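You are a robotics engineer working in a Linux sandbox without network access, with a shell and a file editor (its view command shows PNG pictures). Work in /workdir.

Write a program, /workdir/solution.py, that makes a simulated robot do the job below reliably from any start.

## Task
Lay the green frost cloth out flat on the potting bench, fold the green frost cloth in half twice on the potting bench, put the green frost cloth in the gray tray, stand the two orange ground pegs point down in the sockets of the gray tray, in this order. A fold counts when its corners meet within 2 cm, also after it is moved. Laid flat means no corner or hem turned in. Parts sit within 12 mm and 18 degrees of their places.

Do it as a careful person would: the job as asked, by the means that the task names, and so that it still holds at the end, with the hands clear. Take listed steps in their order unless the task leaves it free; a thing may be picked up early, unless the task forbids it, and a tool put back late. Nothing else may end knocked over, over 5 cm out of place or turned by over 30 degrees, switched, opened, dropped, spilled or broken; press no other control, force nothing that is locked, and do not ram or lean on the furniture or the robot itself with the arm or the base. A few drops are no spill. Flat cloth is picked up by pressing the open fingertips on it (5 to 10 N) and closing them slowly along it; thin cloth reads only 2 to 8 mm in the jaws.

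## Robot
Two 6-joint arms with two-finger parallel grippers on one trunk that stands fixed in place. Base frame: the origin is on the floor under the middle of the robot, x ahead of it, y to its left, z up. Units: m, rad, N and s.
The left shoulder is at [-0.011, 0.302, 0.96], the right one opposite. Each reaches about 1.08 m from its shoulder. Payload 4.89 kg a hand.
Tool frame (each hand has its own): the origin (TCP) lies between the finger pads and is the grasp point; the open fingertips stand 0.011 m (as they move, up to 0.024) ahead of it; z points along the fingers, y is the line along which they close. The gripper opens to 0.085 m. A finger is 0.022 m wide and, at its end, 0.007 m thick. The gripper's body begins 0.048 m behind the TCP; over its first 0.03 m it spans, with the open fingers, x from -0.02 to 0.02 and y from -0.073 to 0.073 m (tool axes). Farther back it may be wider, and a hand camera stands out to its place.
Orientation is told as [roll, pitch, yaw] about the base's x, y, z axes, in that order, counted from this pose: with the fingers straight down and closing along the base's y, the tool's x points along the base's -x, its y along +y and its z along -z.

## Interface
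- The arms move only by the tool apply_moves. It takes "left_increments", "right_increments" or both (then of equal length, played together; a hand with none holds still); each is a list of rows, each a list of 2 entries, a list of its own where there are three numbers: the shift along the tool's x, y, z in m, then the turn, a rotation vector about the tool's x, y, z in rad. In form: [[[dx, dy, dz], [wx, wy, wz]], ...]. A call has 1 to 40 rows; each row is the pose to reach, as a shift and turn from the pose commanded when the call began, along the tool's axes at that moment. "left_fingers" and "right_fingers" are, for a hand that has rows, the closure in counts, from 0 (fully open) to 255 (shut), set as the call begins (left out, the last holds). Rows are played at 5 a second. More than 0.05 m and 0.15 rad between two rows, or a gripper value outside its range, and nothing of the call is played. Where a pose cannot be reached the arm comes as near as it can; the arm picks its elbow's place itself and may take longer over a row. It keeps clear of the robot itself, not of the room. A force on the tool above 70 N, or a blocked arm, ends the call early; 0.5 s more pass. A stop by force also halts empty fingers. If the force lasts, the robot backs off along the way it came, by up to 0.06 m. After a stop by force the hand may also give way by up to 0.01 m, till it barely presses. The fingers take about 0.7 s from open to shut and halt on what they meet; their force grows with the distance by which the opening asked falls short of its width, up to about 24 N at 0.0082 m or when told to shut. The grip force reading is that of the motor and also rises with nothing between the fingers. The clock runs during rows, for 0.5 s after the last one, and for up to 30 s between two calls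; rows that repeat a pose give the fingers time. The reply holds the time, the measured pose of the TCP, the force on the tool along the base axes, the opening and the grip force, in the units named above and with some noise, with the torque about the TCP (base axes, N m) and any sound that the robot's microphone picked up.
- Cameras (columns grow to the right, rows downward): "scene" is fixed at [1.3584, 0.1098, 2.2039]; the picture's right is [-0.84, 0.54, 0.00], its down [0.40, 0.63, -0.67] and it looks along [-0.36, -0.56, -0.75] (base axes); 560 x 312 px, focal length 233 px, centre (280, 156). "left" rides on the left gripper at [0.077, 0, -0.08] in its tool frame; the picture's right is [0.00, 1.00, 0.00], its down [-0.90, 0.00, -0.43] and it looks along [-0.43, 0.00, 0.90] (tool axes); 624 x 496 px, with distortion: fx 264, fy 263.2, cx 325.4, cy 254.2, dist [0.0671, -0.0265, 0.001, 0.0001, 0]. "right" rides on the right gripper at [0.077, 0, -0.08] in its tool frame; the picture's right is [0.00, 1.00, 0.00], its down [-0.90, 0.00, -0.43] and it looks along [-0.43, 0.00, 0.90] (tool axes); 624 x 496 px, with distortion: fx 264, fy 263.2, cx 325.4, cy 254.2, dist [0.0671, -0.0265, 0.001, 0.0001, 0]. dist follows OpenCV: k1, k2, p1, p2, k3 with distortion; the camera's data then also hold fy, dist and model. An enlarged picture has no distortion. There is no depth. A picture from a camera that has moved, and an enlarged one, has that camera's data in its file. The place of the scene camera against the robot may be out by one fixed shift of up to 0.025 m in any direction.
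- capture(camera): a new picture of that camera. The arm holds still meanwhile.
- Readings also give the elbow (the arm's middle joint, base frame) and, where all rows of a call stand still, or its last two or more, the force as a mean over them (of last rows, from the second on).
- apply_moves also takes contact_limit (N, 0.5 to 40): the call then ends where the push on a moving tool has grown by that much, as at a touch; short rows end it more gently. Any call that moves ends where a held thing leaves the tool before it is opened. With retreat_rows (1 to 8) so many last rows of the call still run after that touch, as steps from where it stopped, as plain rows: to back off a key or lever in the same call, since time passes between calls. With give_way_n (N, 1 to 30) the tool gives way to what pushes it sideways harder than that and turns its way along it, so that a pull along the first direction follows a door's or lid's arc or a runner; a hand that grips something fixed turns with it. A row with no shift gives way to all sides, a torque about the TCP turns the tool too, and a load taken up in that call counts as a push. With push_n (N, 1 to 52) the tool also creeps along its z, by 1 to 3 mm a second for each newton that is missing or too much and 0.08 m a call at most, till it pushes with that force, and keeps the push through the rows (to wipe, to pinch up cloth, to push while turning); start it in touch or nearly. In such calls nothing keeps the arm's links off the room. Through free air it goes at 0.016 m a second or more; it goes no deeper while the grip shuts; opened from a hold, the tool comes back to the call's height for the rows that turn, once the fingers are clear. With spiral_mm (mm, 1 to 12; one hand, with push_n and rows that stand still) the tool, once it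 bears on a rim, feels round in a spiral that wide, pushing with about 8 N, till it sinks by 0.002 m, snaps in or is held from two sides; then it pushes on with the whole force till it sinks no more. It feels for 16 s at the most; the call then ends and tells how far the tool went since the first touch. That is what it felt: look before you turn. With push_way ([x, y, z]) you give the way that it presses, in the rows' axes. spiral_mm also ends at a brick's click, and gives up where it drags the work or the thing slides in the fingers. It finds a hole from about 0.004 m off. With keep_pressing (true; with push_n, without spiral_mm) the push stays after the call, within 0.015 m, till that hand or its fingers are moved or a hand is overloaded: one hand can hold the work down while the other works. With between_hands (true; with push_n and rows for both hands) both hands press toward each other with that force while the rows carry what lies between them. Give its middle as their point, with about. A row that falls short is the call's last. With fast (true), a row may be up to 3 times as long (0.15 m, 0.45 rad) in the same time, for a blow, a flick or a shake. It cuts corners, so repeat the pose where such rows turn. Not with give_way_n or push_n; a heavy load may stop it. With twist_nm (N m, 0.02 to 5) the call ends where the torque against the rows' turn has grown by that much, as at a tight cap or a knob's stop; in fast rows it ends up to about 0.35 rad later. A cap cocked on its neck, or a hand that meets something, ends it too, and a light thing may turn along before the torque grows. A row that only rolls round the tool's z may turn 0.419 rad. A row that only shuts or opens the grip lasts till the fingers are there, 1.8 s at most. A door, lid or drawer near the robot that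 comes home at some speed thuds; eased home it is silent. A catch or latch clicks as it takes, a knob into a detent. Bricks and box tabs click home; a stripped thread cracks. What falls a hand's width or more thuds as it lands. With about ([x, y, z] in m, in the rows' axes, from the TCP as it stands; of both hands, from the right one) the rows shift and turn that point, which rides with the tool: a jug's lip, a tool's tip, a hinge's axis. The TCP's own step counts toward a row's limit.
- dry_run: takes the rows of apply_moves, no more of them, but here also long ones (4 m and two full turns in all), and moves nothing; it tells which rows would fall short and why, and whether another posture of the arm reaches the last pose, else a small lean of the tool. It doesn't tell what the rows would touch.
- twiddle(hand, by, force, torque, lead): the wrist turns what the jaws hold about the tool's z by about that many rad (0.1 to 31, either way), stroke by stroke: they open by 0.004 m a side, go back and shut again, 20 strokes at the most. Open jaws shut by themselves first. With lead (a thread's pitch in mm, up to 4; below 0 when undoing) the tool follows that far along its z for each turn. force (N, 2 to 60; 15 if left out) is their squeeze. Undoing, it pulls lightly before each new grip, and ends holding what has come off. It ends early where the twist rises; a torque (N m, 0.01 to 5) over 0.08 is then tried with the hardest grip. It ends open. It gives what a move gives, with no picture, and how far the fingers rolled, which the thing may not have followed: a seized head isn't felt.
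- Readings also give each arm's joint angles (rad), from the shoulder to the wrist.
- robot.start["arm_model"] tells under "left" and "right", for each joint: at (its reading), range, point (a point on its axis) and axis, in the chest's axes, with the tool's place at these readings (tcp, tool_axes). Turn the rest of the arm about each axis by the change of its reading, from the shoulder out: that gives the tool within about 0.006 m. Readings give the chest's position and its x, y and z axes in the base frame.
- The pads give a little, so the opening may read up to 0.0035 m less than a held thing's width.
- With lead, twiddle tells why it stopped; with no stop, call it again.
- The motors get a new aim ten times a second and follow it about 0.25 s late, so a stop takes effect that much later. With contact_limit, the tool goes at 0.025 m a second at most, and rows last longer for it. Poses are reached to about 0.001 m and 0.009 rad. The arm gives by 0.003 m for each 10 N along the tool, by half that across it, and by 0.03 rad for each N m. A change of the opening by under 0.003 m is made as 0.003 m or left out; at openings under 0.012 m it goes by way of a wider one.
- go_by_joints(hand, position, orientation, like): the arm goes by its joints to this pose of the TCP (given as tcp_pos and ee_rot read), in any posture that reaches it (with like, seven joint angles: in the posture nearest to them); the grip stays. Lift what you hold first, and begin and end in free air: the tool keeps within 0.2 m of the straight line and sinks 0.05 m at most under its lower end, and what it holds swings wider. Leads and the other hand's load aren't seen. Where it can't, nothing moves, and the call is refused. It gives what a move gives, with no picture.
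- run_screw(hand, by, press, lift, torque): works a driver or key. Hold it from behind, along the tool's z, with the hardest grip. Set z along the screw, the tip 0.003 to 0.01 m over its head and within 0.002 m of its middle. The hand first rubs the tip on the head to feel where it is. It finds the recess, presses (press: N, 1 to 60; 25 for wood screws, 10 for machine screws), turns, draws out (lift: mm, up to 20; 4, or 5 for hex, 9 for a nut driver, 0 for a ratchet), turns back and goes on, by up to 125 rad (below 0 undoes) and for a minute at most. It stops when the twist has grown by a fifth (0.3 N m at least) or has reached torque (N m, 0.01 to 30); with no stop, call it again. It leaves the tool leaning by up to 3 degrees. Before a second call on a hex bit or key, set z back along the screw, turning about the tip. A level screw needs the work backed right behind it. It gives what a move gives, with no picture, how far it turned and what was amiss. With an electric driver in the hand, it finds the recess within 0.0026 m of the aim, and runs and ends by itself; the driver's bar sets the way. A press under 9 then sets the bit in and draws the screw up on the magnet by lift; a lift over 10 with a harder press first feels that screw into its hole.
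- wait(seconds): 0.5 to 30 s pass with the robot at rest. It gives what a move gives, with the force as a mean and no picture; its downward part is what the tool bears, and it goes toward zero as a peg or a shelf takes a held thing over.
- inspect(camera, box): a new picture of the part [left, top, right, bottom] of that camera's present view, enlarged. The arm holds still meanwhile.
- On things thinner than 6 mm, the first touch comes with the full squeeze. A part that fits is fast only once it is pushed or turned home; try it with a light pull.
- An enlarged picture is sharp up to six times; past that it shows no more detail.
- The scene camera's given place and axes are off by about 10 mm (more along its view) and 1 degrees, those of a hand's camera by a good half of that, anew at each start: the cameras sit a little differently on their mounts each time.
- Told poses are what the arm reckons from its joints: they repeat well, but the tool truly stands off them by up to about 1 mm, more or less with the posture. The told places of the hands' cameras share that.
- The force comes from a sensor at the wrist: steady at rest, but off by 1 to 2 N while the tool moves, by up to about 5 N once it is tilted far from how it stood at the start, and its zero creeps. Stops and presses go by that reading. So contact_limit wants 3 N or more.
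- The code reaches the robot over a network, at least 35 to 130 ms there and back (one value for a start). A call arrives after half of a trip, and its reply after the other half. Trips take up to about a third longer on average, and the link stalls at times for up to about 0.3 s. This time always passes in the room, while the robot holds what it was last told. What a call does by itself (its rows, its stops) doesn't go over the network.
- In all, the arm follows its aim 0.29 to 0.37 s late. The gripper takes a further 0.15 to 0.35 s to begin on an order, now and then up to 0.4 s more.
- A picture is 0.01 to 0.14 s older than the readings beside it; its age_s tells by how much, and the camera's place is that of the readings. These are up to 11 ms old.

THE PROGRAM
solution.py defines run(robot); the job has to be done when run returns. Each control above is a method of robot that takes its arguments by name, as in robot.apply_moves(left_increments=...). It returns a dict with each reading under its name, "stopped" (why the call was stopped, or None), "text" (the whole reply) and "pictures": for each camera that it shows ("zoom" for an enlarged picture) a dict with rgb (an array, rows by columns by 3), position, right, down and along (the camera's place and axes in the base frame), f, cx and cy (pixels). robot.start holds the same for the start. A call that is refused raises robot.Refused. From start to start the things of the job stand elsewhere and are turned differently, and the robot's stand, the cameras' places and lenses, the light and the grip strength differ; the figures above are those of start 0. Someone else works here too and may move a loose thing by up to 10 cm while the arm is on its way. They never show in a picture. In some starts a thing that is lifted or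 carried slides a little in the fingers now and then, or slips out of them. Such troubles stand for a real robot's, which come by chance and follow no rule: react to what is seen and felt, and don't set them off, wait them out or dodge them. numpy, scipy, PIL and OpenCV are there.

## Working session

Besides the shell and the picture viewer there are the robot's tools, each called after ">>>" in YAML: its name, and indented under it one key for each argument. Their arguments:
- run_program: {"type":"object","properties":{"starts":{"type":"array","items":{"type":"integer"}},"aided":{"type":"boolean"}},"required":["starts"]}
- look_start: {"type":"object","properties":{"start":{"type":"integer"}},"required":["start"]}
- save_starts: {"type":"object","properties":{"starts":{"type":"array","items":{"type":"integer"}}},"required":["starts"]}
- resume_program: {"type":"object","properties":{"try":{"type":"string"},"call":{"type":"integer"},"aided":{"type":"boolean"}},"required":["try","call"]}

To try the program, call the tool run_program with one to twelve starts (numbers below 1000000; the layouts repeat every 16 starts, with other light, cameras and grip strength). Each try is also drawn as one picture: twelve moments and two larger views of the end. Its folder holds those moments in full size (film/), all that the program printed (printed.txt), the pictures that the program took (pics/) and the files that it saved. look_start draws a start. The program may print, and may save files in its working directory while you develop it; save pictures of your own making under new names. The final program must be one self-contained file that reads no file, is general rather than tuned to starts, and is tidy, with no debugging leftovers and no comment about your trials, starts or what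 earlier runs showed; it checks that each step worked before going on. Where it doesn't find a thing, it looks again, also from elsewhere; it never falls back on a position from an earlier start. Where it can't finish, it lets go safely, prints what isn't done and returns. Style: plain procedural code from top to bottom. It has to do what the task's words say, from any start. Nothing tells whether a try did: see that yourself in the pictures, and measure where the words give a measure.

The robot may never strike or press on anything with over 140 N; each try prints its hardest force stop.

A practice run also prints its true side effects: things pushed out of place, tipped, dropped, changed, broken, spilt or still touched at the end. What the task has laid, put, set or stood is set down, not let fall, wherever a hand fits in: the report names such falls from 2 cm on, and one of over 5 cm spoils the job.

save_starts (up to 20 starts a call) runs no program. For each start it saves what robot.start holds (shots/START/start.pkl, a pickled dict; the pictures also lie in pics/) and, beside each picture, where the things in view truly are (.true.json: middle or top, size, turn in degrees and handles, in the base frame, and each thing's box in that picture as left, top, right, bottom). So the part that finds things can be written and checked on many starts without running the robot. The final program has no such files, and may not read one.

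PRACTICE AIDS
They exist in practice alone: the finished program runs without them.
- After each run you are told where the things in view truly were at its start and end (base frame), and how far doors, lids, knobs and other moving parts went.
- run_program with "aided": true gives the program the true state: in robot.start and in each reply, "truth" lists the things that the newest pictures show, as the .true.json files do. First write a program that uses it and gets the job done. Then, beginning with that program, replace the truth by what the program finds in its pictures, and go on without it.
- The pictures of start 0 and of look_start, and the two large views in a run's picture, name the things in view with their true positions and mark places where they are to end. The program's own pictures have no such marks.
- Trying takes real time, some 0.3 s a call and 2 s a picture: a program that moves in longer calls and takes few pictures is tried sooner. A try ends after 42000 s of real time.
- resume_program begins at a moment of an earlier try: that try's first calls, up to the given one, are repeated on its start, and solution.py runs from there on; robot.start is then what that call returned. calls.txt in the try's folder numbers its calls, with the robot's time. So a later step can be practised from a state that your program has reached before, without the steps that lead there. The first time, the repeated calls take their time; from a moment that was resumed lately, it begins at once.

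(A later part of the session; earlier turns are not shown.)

```bash
cd /workdir; cat dev/core.py
```

```text
from collections import defaultdict
from types import SimpleNamespace

import cv2
import numpy as np
from scipy.ndimage import gaussian_filter1d, maximum_filter1d
from scipy.optimize import least_squares
from scipy.spatial.distance import cdist
from scipy.spatial.transform import Rotation

HANDS = ("left", "right")
DOWN = np.diag([-1.0, 1.0, -1.0])
SHORT, LONG = 0.374, 0.453
EDGE, HEM, FAR, SIDE = -0.264, -0.056, 0.138, -0.195
RIGHTWARD, DRAG = np.array([0.0, -1.0]), np.array([0.914, -0.407])
PLUMB = np.pi / 2
TIP, SWIFT = 0.024, 0.1
SLANT = 0.9
BOTTLE = np.array([(0.056, -0.78, height) for height in (0.05, 0.1, 0.15, 0.2)])
RIM = 0.063
SOCKET = (-0.157, 0.06)
FINGERS_ROW = 318
PATIENCE = 3000
APART = {"left": 0.25, "right": 0.55}
S = SimpleNamespace(slant=0.0)


class Unfinished(Exception):
    """A step could not be done."""


# ---------------------------------------------------------------- geometry

def unit(v):
    return np.asarray(v, float) / np.linalg.norm(v)


def heading(v):
    return np.arctan2(v[1], v[0])


def along(angle):
    return np.array([np.cos(angle), np.sin(angle)])


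def wrap(angle):
    return (angle + np.pi) % (2 * np.pi) - np.pi


def cross(a, b):
    return a[..., 0] * b[..., 1] - a[..., 1] * b[..., 0]


def to_bench(point):
    return S.axes.T @ (np.asarray(point) - S.origin)


def set_frame(origin, yaw):
    """Work in the frame with this origin and yaw from now on."""
    S.origin, S.axes = np.array(origin, float), Rotation.from_euler("z", yaw).as_matrix()
    S.shoulder = {h: to_bench(np.add(S.robot.start["chest position"], S.robot.start["arm_model"][h]["point"][0]))
                  for h in HANDS}
    S.aim, S.told = {}, {}
    for hand in HANDS:
        take_bearings(hand, 0.0)


def take_bearings(hand, yaw_near):
    """Make the pose that a hand has the one that it is meant to have."""
    place, axes = S.told[hand] = tool(hand)
    roll, pitch, yaw = Rotation.from_matrix(axes @ DOWN).as_euler("xyz")
    S.aim[hand] = np.array([*place, yaw_near + wrap(yaw - yaw_near), -pitch, roll])


def tool(hand):
    axes = Rotation.from_euler("xyz", S.now[hand + "_ee_rot"]).as_matrix() @ DOWN
    return to_bench(S.now[hand + "_tcp_pos"]), S.axes.T @ axes


def attitude(yaw=0.0, tilt=0.0, roll=0.0):
    return Rotation.from_euler("xyz", [roll, -tilt, yaw]).as_matrix() @ DOWN


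def leaning(yaw, tilt, roll, swing):
    """An attitude's angles after the wrist has swung toward a level direction by as much as that is long."""
    axes = Rotation.from_rotvec([-swing[1], swing[0], 0]).as_matrix() @ attitude(yaw, tilt, roll)
    roll, pitch, turned = Rotation.from_matrix(axes @ DOWN).as_euler("xyz")
    return yaw + wrap(turned - yaw), -pitch, roll


def arm_span(hand, place, axes):
    """How far upper arm and forearm must stretch for a tool pose, and the arm's bearing."""
    wrist = place - 0.242 * axes[:, 2] - S.shoulder[hand]
    offset = -0.134 if hand == "left" else 0.134
    bearing = heading(wrist) - np.arcsin(np.clip(offset / np.hypot(*wrist[:2]), -1, 1))
    side = np.array([*along(bearing + np.pi / 2), 0])
    return np.linalg.norm(wrist - offset * side - 0.1 * unit(np.cross(axes[:, 2], side))), bearing


def bearing_to(hand, spot):
    return arm_span(hand, np.array([*spot[:2], 0.0]), DOWN)[1]


def skeleton(hand, place, axes):
    """Points along the middle of an arm's links for a tool pose."""
    span, bearing = arm_span(hand, place, axes)
    side = np.array([*along(bearing + np.pi / 2), 0])
    base, offset, centre = S.shoulder[hand], (-0.134 if hand == "left" else 0.134) * side, place - 0.242 * axes[:, 2]
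    wrist = centre - 0.1 * unit(np.cross(axes[:, 2], side))
    way, run = unit(wrist - offset - base), min(0.425, (span ** 2 + 0.425 ** 2 - 0.392 ** 2) / (2 * span))
    elbow = base + run * way + np.sqrt(0.425 ** 2 - run ** 2) * np.cross(way, side)
    joints = [base, base + offset, elbow + offset, elbow, wrist - offset, wrist, centre, place + axes @ [0.03, 0, -0.07]]
    return np.concatenate([np.linspace(a, b, 10) for a, b in zip(joints, joints[1:])])


def strain(hand, place, axes):
    """By how much a tool pose is too far out, too near the arm's base or too near the bottle, and where to lean."""
    links, (span, bearing) = skeleton(hand, place, axes), arm_span(hand, place, axes)
    outward = np.array([*along(bearing), (place - links[0])[2]])
    cramped = max(0.18 - cdist(links[60:], links[:20]).min(), 0.2 - np.hypot(*(links[60] - links[0])[:2]), 0.161 - span)
    return max((span - 0.805, outward), (cramped, (links[0] - place) * [1, 1, 0]),
               (0.105 - cdist(links[30:], BOTTLE).min(), np.array([0, -1, 0])), key=lambda pair: pair[0])


def reaching(hand, pose, most=1.6):
    """The tool's place and axes for a pose, leaning about the fingertips as far as the arm demands."""
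    axes, options = attitude(*pose[3:]), []
    tips = pose[:3] + TIP * axes[:, 2]
    for _ in np.arange(0, most, 0.03):
        place = tips - TIP * axes[:, 2]
        excess, way = strain(hand, place, axes)
        options.append((excess, place, axes))
        if excess < 0:
            break
        axes = Rotation.from_rotvec(0.03 * unit(np.cross(axes[:, 2], way))).as_matrix() @ axes
    return min(options, key=lambda option: option[0])[1:]


def clearance(poses):
    """The least distance between the two arms' links, with the hands at these poses or else where they are."""
    return cdist(*(skeleton(h, *reaching(h, np.array(poses.get(h, S.aim[h]), float))) for h in HANDS)).min()


def within_reach(hand, pose):
    """Whether a hand can take a pose just as it is given."""
    return strain(hand, np.array(pose[:3]), attitude(*pose[3:]))[0] < 0 and abs(pose[3] - bearing_to(hand, pose)) < 2.8


def farthest(hand, y, z, lean):
    """How far over the bench a hand gets along a line, leaning by no more than so much."""
    for x in np.arange(0.2, EDGE, -0.01):
        if strain(hand, *reaching(hand, np.array([x, y, z + TIP, 0, 0, 0]), lean))[0] < 0:
            break
    return x


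# ------------------------------------------------------------------ motion

def act(name, **args):
    reply = getattr(S.robot, name)(**args)
    if "left_tcp_pos" in reply:
        S.now = reply
    return reply


def between(hand, start, end, share):
    """A pose part of the way from one to another, passing wide of the arm's base."""
    pose, base = start + share * (end - start), S.shoulder[hand][:2]
    radius = max(np.linalg.norm(pose[:2] - base), min(0.3, *(np.linalg.norm(p[:2] - base) for p in (start, end))))
    return np.array([*(base + radius * unit(pose[:2] - base)), *pose[2:]])


def move(step=0.045, fingers=None, settle=0, pressed=False, options=None, returning=False, **ways):
    """Lead hands through poses (x, y, z, yaw, tilt, roll); what is None or left out stays. True if undisturbed."""
    pace, origin = max(1.0, step / 0.045), {h: [tuple(S.aim[h])] for h in ways}
    rows = {h: [S.told[h] if pressed else tool(h)] for h in ways}
    for leg in zip(*ways.values()):
        ends = {h: np.array([old if new is None else new for old, new in zip(S.aim[h], [*pose] + [None] * 6)])
                for h, pose in zip(ways, leg)}
        count = max(max(np.linalg.norm((ends[h] - S.aim[h])[:3]) / step,
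                        np.linalg.norm((ends[h] - S.aim[h])[3:]) / (0.13 * pace)) for h in ways)
        for share in [*np.linspace(0, 1, int(count) + 2)[1:], 1.0][:None if pace > 1 and count > 0.1 else -1]:
            poses = {h: reaching(h, between(h, S.aim[h], ends[h], share)) for h in ways}
            gaps = {h: (place - rows[h][-1][0], Rotation.from_matrix(rows[h][-1][1].T @ axes).as_rotvec())
                    for h, (place, axes) in poses.items()}
            parts = 1 + int(max(max(np.linalg.norm(shift) / 0.048, np.linalg.norm(turn) / 0.14)
                                for shift, turn in gaps.values()) / pace)
            for hand, (shift, turn) in gaps.items():
                for _ in range(parts):
                    place, axes = rows[hand][-1]
                    rows[hand].append((place + shift / parts, axes @ Rotation.from_rotvec(turn / parts).as_matrix()))
        S.aim.update(ends)
    rows = {h: way + way[-1:] * settle for h, way in rows.items()}
    for first in range(0, len(next(iter(rows.values()))) - 1, 39):
        args = dict(options or {}, fast=True) if pace > 1 else dict(options or {})
        for hand, way in rows.items():
            place, axes = way[first]
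            args[hand + "_increments"] = [[(axes.T @ (p - place)).tolist(),
                                           Rotation.from_matrix(axes.T @ a).as_rotvec().tolist()]
                                          for p, a in way[first + 1:first + 40]]
            S.told[hand] = way[:first + 40][-1]
            if fingers is not None:
                args[hand + "_fingers"] = fingers
        reply = act("apply_moves", **args)
        if reply["stopped"] or max(np.linalg.norm(tool(h)[0] - S.told[h][0]) for h in ways) > 0.012:
            for hand in ways:
                take_bearings(hand, S.aim[hand][3])
            if "other arm" in reply["text"] and not returning:
                move(returning=True, **origin)
            return False
    return True


def can_go(hand, *poses):
    """Whether the robot says that a hand gets through these poses just as they are given."""
    place, axes = tool(hand)
    rows = [[(axes.T @ (pose[:3] - place)).tolist(), Rotation.from_matrix(axes.T @ attitude(*pose[3:])).as_rotvec().tolist()]
            for pose in np.array(poses)]
    return "short" not in S.robot.dry_run(**{hand + "_increments": rows})["text"]


def other(hand):
    return HANDS[hand == "left"]


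def parked(hand):
    """A pose for an idle hand, out of the other's way."""
    x, y = S.shoulder[hand][:2]
    spot = (max(x + 0.15, -0.45), min(y + 0.42, 0.67)) if hand == "left" else (max(x + 0.32, -0.25), -0.8)
    return (*spot, 0.36, 0.0, 0.0, 0.0)


def lift(hand, height):
    """The waypoint straight above a hand that is at least so high."""
    return None, None, max(S.aim[hand][2], height)


def park(hand):
    if np.linalg.norm(S.aim[hand] - parked(hand)) > 0.01:
        move(**{hand: [lift(hand, 0.2), parked(hand)]}, step=SWIFT, fingers=0)


def grip(hands, fingers, rows=2, **options):
    args = {}
    for hand in hands:
        args[hand + "_increments"] = [[[0, 0, 0], [0, 0, 0]]] * rows
        args[hand + "_fingers"] = fingers
    act("apply_moves", **args, **options)


def counts(opening):
    return int(round(255 * (1 - opening / 0.0853)))


# ------------------------------------------------------------------ seeing

def camera(picture, fix):
    """Place and axes of the camera in the working frame, with its mount's error taken out."""
    axes = S.axes.T @ np.array([picture["right"], picture["down"], picture["along"]]).T
    return to_bench(picture["position"]) + axes @ fix[:3], axes @ Rotation.from_rotvec(fix[3:]).as_matrix()


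def project(picture, fix, points):
    place, axes = camera(picture, fix)
    seen = (points - place) @ axes
    x, y = (np.clip(seen[..., i] / np.maximum(seen[..., 2], 1e-3), -1.5, 1.5) for i in (0, 1))
    k1, k2, p1, p2, k3 = picture.get("dist", np.zeros(5))
    r = x * x + y * y
    radial = 1 + k1 * r + k2 * r ** 2 + k3 * r ** 3
    x, y = x * radial + 2 * p1 * x * y + p2 * (r + 2 * x * x), y * radial + p1 * (r + 2 * y * y) + 2 * p2 * x * y
    return np.stack([picture["cx"] + picture["f"] * x, picture["cy"] + picture.get("fy", picture["f"]) * y], -1)


def top_view(picture, fix, middle, half, height, cell):
    """The picture drawn onto a level square (columns along x, rows along y), and which cells it shows."""
    ticks = np.arange(-half, half, cell)
    x, y = np.meshgrid(middle[0] + ticks, middle[1] + ticks)
    pixels = project(picture, fix, np.dstack([x, y, np.full_like(x, height)])).astype(np.float32)
    rgb = cv2.remap(np.ascontiguousarray(picture["rgb"]), pixels, None, cv2.INTER_CUBIC)
    shown = (pixels > 1).all(-1) & (pixels < np.array(picture["rgb"].shape[1::-1]) - 2).all(-1)
    return SimpleNamespace(rgb=rgb, shown=shown, pixels=pixels, corner=np.array(middle[:2]) - half, cell=cell, x=x, y=y)


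def logs_of(view):
    return np.log(cv2.GaussianBlur(view.rgb.astype(np.float32), (0, 0), 1.0) + 6).transpose(2, 0, 1)


def green_of(view):
    """Cells that are greener than the bench round them, in light or shade."""
    red, green, blue = logs_of(view)
    tint = green - (red + blue) / 2
    ground = np.median(np.append(tint[view.shown & (tint < 0.12)], 0.02))
    mask = ((tint > ground + 0.075) & (green > red - 0.05) & view.shown).astype(np.uint8)
    return cv2.morphologyEx(cv2.medianBlur(mask, 3), cv2.MORPH_CLOSE, np.ones((3, 3)))


def outline_of(view, mask):
    """The largest patch's border, counterclockwise, a point every millimetre; None without one."""
    borders = cv2.findContours(mask, cv2.RETR_EXTERNAL, cv2.CHAIN_APPROX_NONE)[0]
    border = max(borders, key=cv2.contourArea, default=None)
    if border is None or cv2.contourArea(border) * view.cell ** 2 < 0.0004:
        return None
    line = gaussian_filter1d(border[:, 0] * view.cell + view.corner, 1.0, axis=0, mode="wrap")
    line = line if cross(line, np.roll(line, -1, 0)).sum() > 0 else line[::-1]
    length = np.concatenate([[0], np.cumsum(np.linalg.norm(np.diff(line, axis=0), axis=1))])
    return np.stack([np.interp(np.arange(0, length[-1], 0.001), length, line[:, i]) for i in (0, 1)], 1)


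def straight_run(line):
    """How many millimetres of a line run straight from its start."""
    for length in range(10, min(len(line) // 2, 600), 5):
        if np.abs(cross(line[:length] - line[0], unit(line[length] - line[0]))).max() > 0.0012 + 0.000025 * length:
            break
    return length


def corners_of(line):
    """The outline's points that may be corners of the cloth, with their inward direction and a merit."""
    back, ahead = line - np.roll(line, 16, 0), np.roll(line, -16, 0) - line
    turn = np.arctan2(cross(back, ahead), (back * ahead).sum(1))
    found = []
    for index in np.flatnonzero((turn > 0.9) & (turn == maximum_filter1d(turn, 25, mode="wrap"))):
        onward = np.roll(line, -index, 0)
        sides = onward[4:], onward[::-1][3:]
        a, b = (unit(side[12:20].mean(0) - side[:8].mean(0)) for side in sides)
        angle = np.arctan2(cross(a, b), a @ b)
        if not 0.3 < angle < 2.4:
            continue
        tip = sides[0][:20].mean(0) + a * cross(sides[1][:20].mean(0) - sides[0][:20].mean(0), b) / cross(a, b)
        blunt = np.linalg.norm(line - tip, axis=1).min() * np.tan(angle / 2)
        runs = [straight_run(side) / 1000 for side in sides]
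        merit = -abs(angle - 1.55) / 0.25 - max(0, blunt - 0.0012) / 0.001 + np.log(min(*runs, 0.08) / 0.02)
        found.append(SimpleNamespace(place=tip if blunt < 0.003 and angle > 1.1 else line[index], inward=unit(a + b),
                                     index=index, angle=angle, blunt=blunt, runs=runs, merit=merit))
< truncated lines 335-388 >
...                                    for side in (1, -1)])
                rim = np.tanh(np.ptp([at(walls + shift * across) for shift in np.linspace(-0.004, 0.004, 7)], axis=0) / 0.3)
                merit = min(left_merit, right_merit) + rim.mean(1).min()
                if merit > best[0]:
                    best = merit, SimpleNamespace(middle=middle, yaw=heading(ahead), sockets=[left, right], merit=merit)
    return best[1]


def landmarks(picture):
    """Distinct spots on the bench in a picture: their rays in the camera's axes, looks and bearings."""
    place, axes = camera(picture, np.zeros(6))
    view = top_view(picture, np.zeros(6), place, 1.3 * place[2], 0.0, place[2] / 300)
    usable = (cv2.erode(view.shown.astype(np.uint8), np.ones((9, 9))) > 0) & (view.pixels[..., 1] < FINGERS_ROW)
    usable &= (view.x > EDGE) & (view.x < 0.2) & (view.y > -0.75)
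    keys, looks = cv2.SIFT_create(2000, contrastThreshold=0.006).detectAndCompute(
        cv2.cvtColor(view.rgb, cv2.COLOR_RGB2GRAY), usable.astype(np.uint8))
    spots = np.array([[*((np.array(k.pt) - 0.25) * view.cell + view.corner), 0] for k in keys]).reshape(-1, 3)
    return SimpleNamespace(spots=spots, rays=(spots - place) @ axes, looks=looks, angles=np.radians([k.angle for k in keys]))


def mount_error(pictures):
    """The camera's shift and turn on its mount that make the pictures agree, and how many spots bear it out."""
    marks, pairs = [landmarks(p) for p in pictures], []
    for i, a in enumerate(marks):
        for j, b in enumerate(marks[:i]):
            if min(len(a.spots), len(b.spots)) > 1:
                same = np.array([(m.queryIdx, m.trainIdx) for m, n in cv2.BFMatcher().knnMatch(a.looks, b.looks, k=2)
                                 if m.distance < 0.8 * n.distance], int).reshape(-1, 2).T
                same = same[:, (np.linalg.norm(a.spots[same[0]] - b.spots[same[1]], axis=1) < 0.04)
                            & (np.cos(a.angles[same[0]] - b.angles[same[1]]) > 0.9)]
                pairs.append(((i, a.rays[same[0]]), (j, b.rays[same[1]])))

    def misses(fix):
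        cameras, gaps = [camera(p, fix) for p in pictures], [0.05 * fix]
        for pair in pairs:
            ends = []
            for index, rays in pair:
                place, rays = cameras[index][0], rays @ cameras[index][1].T
                ends.append(place[:2] - rays[:, :2] * place[2] / rays[:, 2:])
            gaps.append((ends[0] - ends[1]).ravel())
        return np.concatenate(gaps)

    fix = np.zeros(6)
    for scale in (0.01, 0.003, 0.001, 0.0005):
        fix = least_squares(misses, fix, loss="cauchy", f_scale=scale, x_scale=0.01).x
    return fix, (np.abs(misses(fix)[6:]).reshape(-1, 2).max(1) < 0.001).sum()


def snap(hand):
    return act("capture", camera=hand)["pictures"][hand]


def lens_now(hand):
    """The data of a hand's camera as it stands."""
    place, axes = tool(hand)
    return dict(S.lens[hand], position=S.origin + S.axes @ (place + axes @ S.mount[hand][0]),
                **dict(zip(("right", "down", "along"), (S.axes @ axes @ S.mount[hand][1]).T)))


def enlarged(hand, middle, half, height, lowest=FINGERS_ROW):
    """A sharp picture of a level square, from where the hand stands."""
    lens = lens_now(hand)
    pixels = project(lens, S.fix[hand], np.array([[middle[0] + a, middle[1] + b, height]
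                                                  for a in (-half, 0, half) for b in (-half, 0, half)]))
    low, high = np.maximum(pixels.min(0), 0), np.minimum(pixels.max(0), [lens["rgb"].shape[1], lowest])
    return act("inspect", camera=hand, box=[int(v) for v in (*low, *high)])["pictures"]["zoom"]


def zoom(hand, middle, half, height=0.002, cell=0.001, lowest=FINGERS_ROW):
    return top_view(enlarged(hand, middle, half, height, lowest), S.fix[hand], middle, half, height, cell)


def eye_pose(hand, eye, *angles):
    """The pose that puts the hand's camera at a place."""
    return (*(np.array(eye) - attitude(*angles) @ S.mount[hand][0]), *angles, *[0] * (3 - len(angles)))


# ------------------------------------------------------------------ survey

def wake(robot):
    S.robot, S.now = robot, robot.start
    set_frame((0, 0, 0.8), 0.0)
    S.lens = {h: robot.start["pictures"][h] for h in HANDS}
    S.fix = {h: np.zeros(6) for h in HANDS}
    S.mount = {}
    for hand in HANDS:
        (place, axes), (eye, eye_axes) = tool(hand), camera(S.lens[hand], S.fix[hand])
        S.mount[hand] = axes.T @ (eye - place), axes.T @ eye_axes


def find_kit():
    """Take the bench's frame roughly from the two pegs, seen from high above."""
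    for ahead, aside, yaw in ((0.5, 0.0, 0.0), (0.6, 0.15, 0.3), (0.42, -0.15, -0.3), (0.65, -0.1, 0.0)):
        move(left=[(ahead, aside + 0.25, 0.47, yaw)], right=[(ahead, aside - 0.3, 0.47, yaw)], fingers=0, settle=1)
        for hand in HANDS:
            pegs = pegs_in(top_view(snap(hand), S.fix[hand], (0.6, 0.0), 0.8, 0.022, 0.002))
            for a in pegs:
                for b in pegs:
                    gap = b.place - a.place
                    if 0.1 < np.linalg.norm(gap) < 0.18 and a.way @ b.way < -0.9 and cross(a.place, gap) > 0:
                        yaw = heading(gap) - np.pi / 2
                        set_frame((*((a.place + b.place) / 2 + 0.227 * along(yaw)), S.origin[2]), yaw)
                        return
    raise Unfinished("the pegs and the tray were not found")


def survey():
    """Measure the bench's height and edge, the cameras' mounts and the tray, whose middle becomes the frame's origin."""
    find_kit()
    move(left=[(-0.21, 0.2, 0.3, 0.0), (None, None, 0.055)], right=[(-0.05, -0.45, 0.4, 0.0), ()], fingers=255)
    if move(left=[(None, None, -0.02)], step=0.01, options={"contact_limit": 4}):
        raise Unfinished("the bench was not felt")
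    S.origin[2] += tool("left")[0][2] - TIP
    S.aim["left"][2] = TIP
    move(left=[(None, None, 0.25)])
    eyes = {"left": (-0.2, 0.06, 0.32), "right": (-0.1, -0.45, 0.32)}
    pictures = {h: [] for h in HANDS}
    for angles in ((1.0, -0.2, 0.0), (0.0, -0.2, 0.4), (0.0, -0.2, -0.4), (-0.9, -0.2, 0.0), (0.0, 0.1, 0.0)):
        move(**{h: [eye_pose(h, eyes[h], *angles)] for h in HANDS}, fingers=0, settle=2)
        for hand in HANDS:
            pictures[hand].append(snap(hand))
    for hand in HANDS:
        S.fix[hand], support = mount_error(pictures[hand])
        note('fix', hand, (S.fix[hand] * 1000).round(1), support)
    tray = find_tray()
    set_frame(S.origin + S.axes @ [*tray.middle, 0], heading(S.axes[:, 0]) + tray.yaw)
    S.brink = feel_edge()


def feel_edge():
    """Where the bench's front face is, by a touch with the side of the shut fingertips."""
    park("right")
    move(left=[lift("left", 0.15), (EDGE - 0.035, SIDE - 0.04, 0.1, 0.0, 0.0, 0.0), (None, None, TIP - 0.012)], fingers=255)
    if move(left=[(EDGE + 0.02,)], step=0.004, options={"contact_limit": 4}):
        raise Unfinished("the bench's edge was not felt")
    brink = tips_of("left")[0] + 0.011
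    note('brink', round(brink, 4), S.now['left_force'])
    move(left=[(brink - 0.02,), lift("left", 0.15)])
    return brink


def find_tray():
    for x, y, z, yaw in ((-0.2, 0.0, 0.32, 0.0), (-0.17, 0.06, 0.36, 0.4), (-0.25, -0.05, 0.42, -0.3)):
        move(left=[eye_pose("left", (x, y, z), yaw, 0.0)], fingers=0, settle=1)
        tray = tray_in(zoom("left", (-0.1, 0.0), 0.2, RIM, 0.0007))
        if tray:
            return tray
    raise Unfinished("the tray was not found")


# ------------------------------------------------------------------- cloth

def overview():
    """The cloth's outline, seen by the right hand from above the free part of the bench."""
    for y, height, half in ((-0.45, 0.52, 0.36), (-0.35, 0.6, 0.5), (-0.55, 0.58, 0.5)):
        for x in np.arange(max(-0.12, S.shoulder["right"][0] + 0.45), -0.5, -0.02):
            pose = eye_pose("right", (x, y, height), 0.0, np.arctan2(np.array([-0.3, 0.22]) - x, height).mean() - 0.18)
            if within_reach("right", pose):
                break
        move(right=[lift("right", 0.15), pose], step=SWIFT, fingers=0, settle=1)
        view = zoom("right", (-0.04, y - 0.02), half)
        line = outline_of(view, green_of(view) * ((view.x < -0.01) | (view.y > -0.725)) * (view.x < 0.25))
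        shown('over', view, line)
        if line is not None:
            return line
    raise Unfinished("the cloth was not found")


def roomy(spot, yaw, tilt, level):
    """Whether the hand and its camera stay clear of the bench, the kit and the things beyond the free part."""
    tips, axes = np.array([*spot, level]), attitude(yaw, tilt)
    x, y, z = tips + axes @ [0.1, 0, -0.104]
    body = tips + np.array([(a, b, -c) for a in (-0.03, 0.03) for b in (-0.06, 0.06) for c in (0.075, 0.1, 0.13)]) @ axes.T
    in_tray = (np.abs(body) < (0.15, 0.13, RIM + 0.008)).all(1).any() and not level
    return z > (0.1 if y > -0.16 else 0.06) and not (in_tray or x > -0.04 and y < -0.7 or x > 0.15 and y > -0.25)


def pinch_attitude(hand, spots, closing, yaw_near=None, level=0.0):
    """Yaw and tilt, with level fingertips, that reach some spots and close as nearly as may be along a direction."""
    bearing, options = bearing_to(hand, spots[0]), []
    for half_turn in (0, np.pi):
        for skew in np.arange(-8, 9) / 10:
            yaw = bearing + wrap(heading(closing) - np.pi / 2 + half_turn + skew - bearing)
            for tilt in np.arange(-8, 4) / 10:
                cost = 2 * abs(skew) + abs(tilt) + 0.15 * abs(yaw - (bearing if yaw_near is None else yaw_near))
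                options.append((cost, yaw, tilt))
    for _, yaw, tilt in sorted(options):
        if (roomy(spots[0], yaw, tilt, level)
                and all(within_reach(hand, tips_at(spot, z, yaw, tilt)) for spot in spots for z in (0.0, 0.03))
                and all(clearance({hand: tips_at(spots[0], z, yaw, tilt)}) > 0.175 for z in (0.0, 0.1))):
            return yaw, tilt
    return None


def tips_at(spot, height, yaw, tilt, roll=0.0):
    """The pose that has the shut fingertips at a height over a spot."""
    return (*(np.array([*spot, height]) - TIP * attitude(yaw, tilt, roll)[:, 2]), yaw, tilt, roll)


def tips_of(hand):
    place, axes = tool(hand)
    return place + TIP * axes[:, 2]


def holds(hand):
    return 0.0008 < S.now[hand + "_opening"] < 0.02


def rise(hand, heights, **options):
    """Go straight up by these heights, counted from the commanded pose."""
    up = tool(hand)[1][2]
    act("apply_moves", **{hand + "_increments": [[(up * h).tolist(), [0, 0, 0]] for h in heights]}, **options)
    S.aim[hand][:3] = tool(hand)[0]


def ahead_at(opening):
    """How far the fingertips stand ahead of the TCP."""
    return TIP - 0.057 + np.sqrt(0.057 ** 2 - (opening / 2 - 0.0063) ** 2)


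def standing(spot, height, opening, yaw, tilt, roll):
    """The pose that has the point between the fingertips over a spot and their lowest edge at a height."""
    axes = attitude(yaw, tilt, roll)
    drop = 0.011 * abs(axes[2, 0]) + (opening / 2 + 0.007) * abs(axes[2, 1])
    return (*(np.array([*spot, height + drop]) - ahead_at(opening) * axes[:, 2]), yaw, tilt, roll)


def astride(hold, opening, height, step):
    """The pose with the inner finger on the cloth at the hold's depth and the outer one lower by a step."""
    roll = hold.side * np.clip(step / (opening + 0.007), -0.16, 0.16)
    return standing(hold.place + (hold.depth - opening / 2) * hold.inward, height, opening, hold.yaw, hold.tilt, roll)


def wrench(hand):
    return np.array([S.now[hand + "_force"], S.now[hand + "_ft_torque"]]) @ S.axes


def finger_loads(hand, hold, zero):
    """What the inner fingertip bears, and what the outer one."""
    opening, (force, torque) = S.now[hand + "_opening"], wrench(hand) - zero
    torque = torque - np.cross(ahead_at(opening) * tool(hand)[1][:, 2], force)
    surplus = torque @ np.cross([*hold.inward, 0], [0, 0, 1]) / (opening / 2 + 0.0035)
    return (force[2] + surplus) / 2, (force[2] - surplus) / 2


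def hold_at(hand, place, inward, layers, depth, yaw_near=None, level=0.0):
    """How a hand may gather so many layers at a place on the cloth's edge; None if it cannot."""
    stance = pinch_attitude(hand, [place + share * depth * inward for share in (0.45, 1.0)], inward, yaw_near, level)
    return stance and SimpleNamespace(place=np.array(place[:2]), inward=inward, layers=layers, depth=depth, yaw=stance[0],
                                      tilt=stance[1], side=np.sign(along(stance[0] + np.pi / 2) @ inward))


def gather(hand, hold):
    """Press both fingertips evenly astride the cloth's edge and sweep it up against the inner one; tells the opening."""
    wide, step, height = hold.depth + 0.008, 0.0008 * hold.layers, -0.005; D.f = []
    move(**{hand: [lift(hand, 0.1), astride(hold, wide, 0.08, step), astride(hold, wide, 0.02, step)]}, fingers=counts(wide), settle=3)
    zero = wrench(hand)
    move(**{hand: [astride(hold, wide, height, step)]}, step=0.012, settle=3)
    for opening in (wide, *np.arange(wide, 0.014, -0.008), 0.0):
        inner, outer = finger_loads(hand, hold, zero); D.f.append('%.0f/%.0f' % (inner, outer))
        step += np.clip((inner - outer) / 12000, -0.0008, 0.0008) * (S.now[hand + "_opening"] > 0.03)
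        height += np.clip(inner + outer - 9, -5, 5) * 0.0003
        move(**{hand: [astride(hold, opening, height, step)]}, fingers=counts(opening), pressed=True, settle=3)
    move(**{hand: [astride(hold, 0.0, 0.012, step)]}, step=0.012, settle=1)
    note('   gather', hand, hold.depth, ' '.join(D.f), S.now[hand + "_opening"], inhand(hand))
    return S.now[hand + "_opening"]


def pinch(hand, hold, roll=0.07, level=0.0):
    """Press the open fingertips on the cloth, close them along it and lift a little; tells the opening.

    Near its base an arm is stiff, so there, as from a wide opening, the fingers close bit by bit and ease off.
    """
    spot, stance = hold.place + hold.depth * hold.inward, (hold.yaw, hold.tilt, roll * hold.side)
    wide = min(2 * hold.depth + 0.01, 0.062) if roll else 0.045
    way = [lift(hand, level + 0.1)] + [tips_at(spot, level + z, *stance) for z in (0.08, 0.015)]
    move(**{hand: way}, fingers=counts(wide), settle=1)
    zero = S.now[hand + "_force"][2]; D.f = []
    move(**{hand: [tips_at(spot, -0.015, *stance)]}, step=0.01, options={"contact_limit": 4})
    rise(hand, [-0.002])
    if wide > 0.055 or np.linalg.norm(spot - S.shoulder[hand][:2]) < 0.58:
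        for opening in (0.7 * wide + 0.003, 0.4 * wide + 0.008, 0.02, 0.016, 0.0125):
            grip([hand], counts(opening), rows=1)
            load = S.now[hand + "_force"][2] - zero; D.f.append(round(load))
            if load > 9:
                rise(hand, [min(0.00013 * (load - 4), 0.004)])
        rise(hand, [0.001])
    rise(hand, [0, 0.008, 0.016], **{hand + "_fingers": 255})
    note('   pinch', hand, hold.depth, S.now[hand + "_opening"], near(hand), *D.f)
    return S.now[hand + "_opening"]
```

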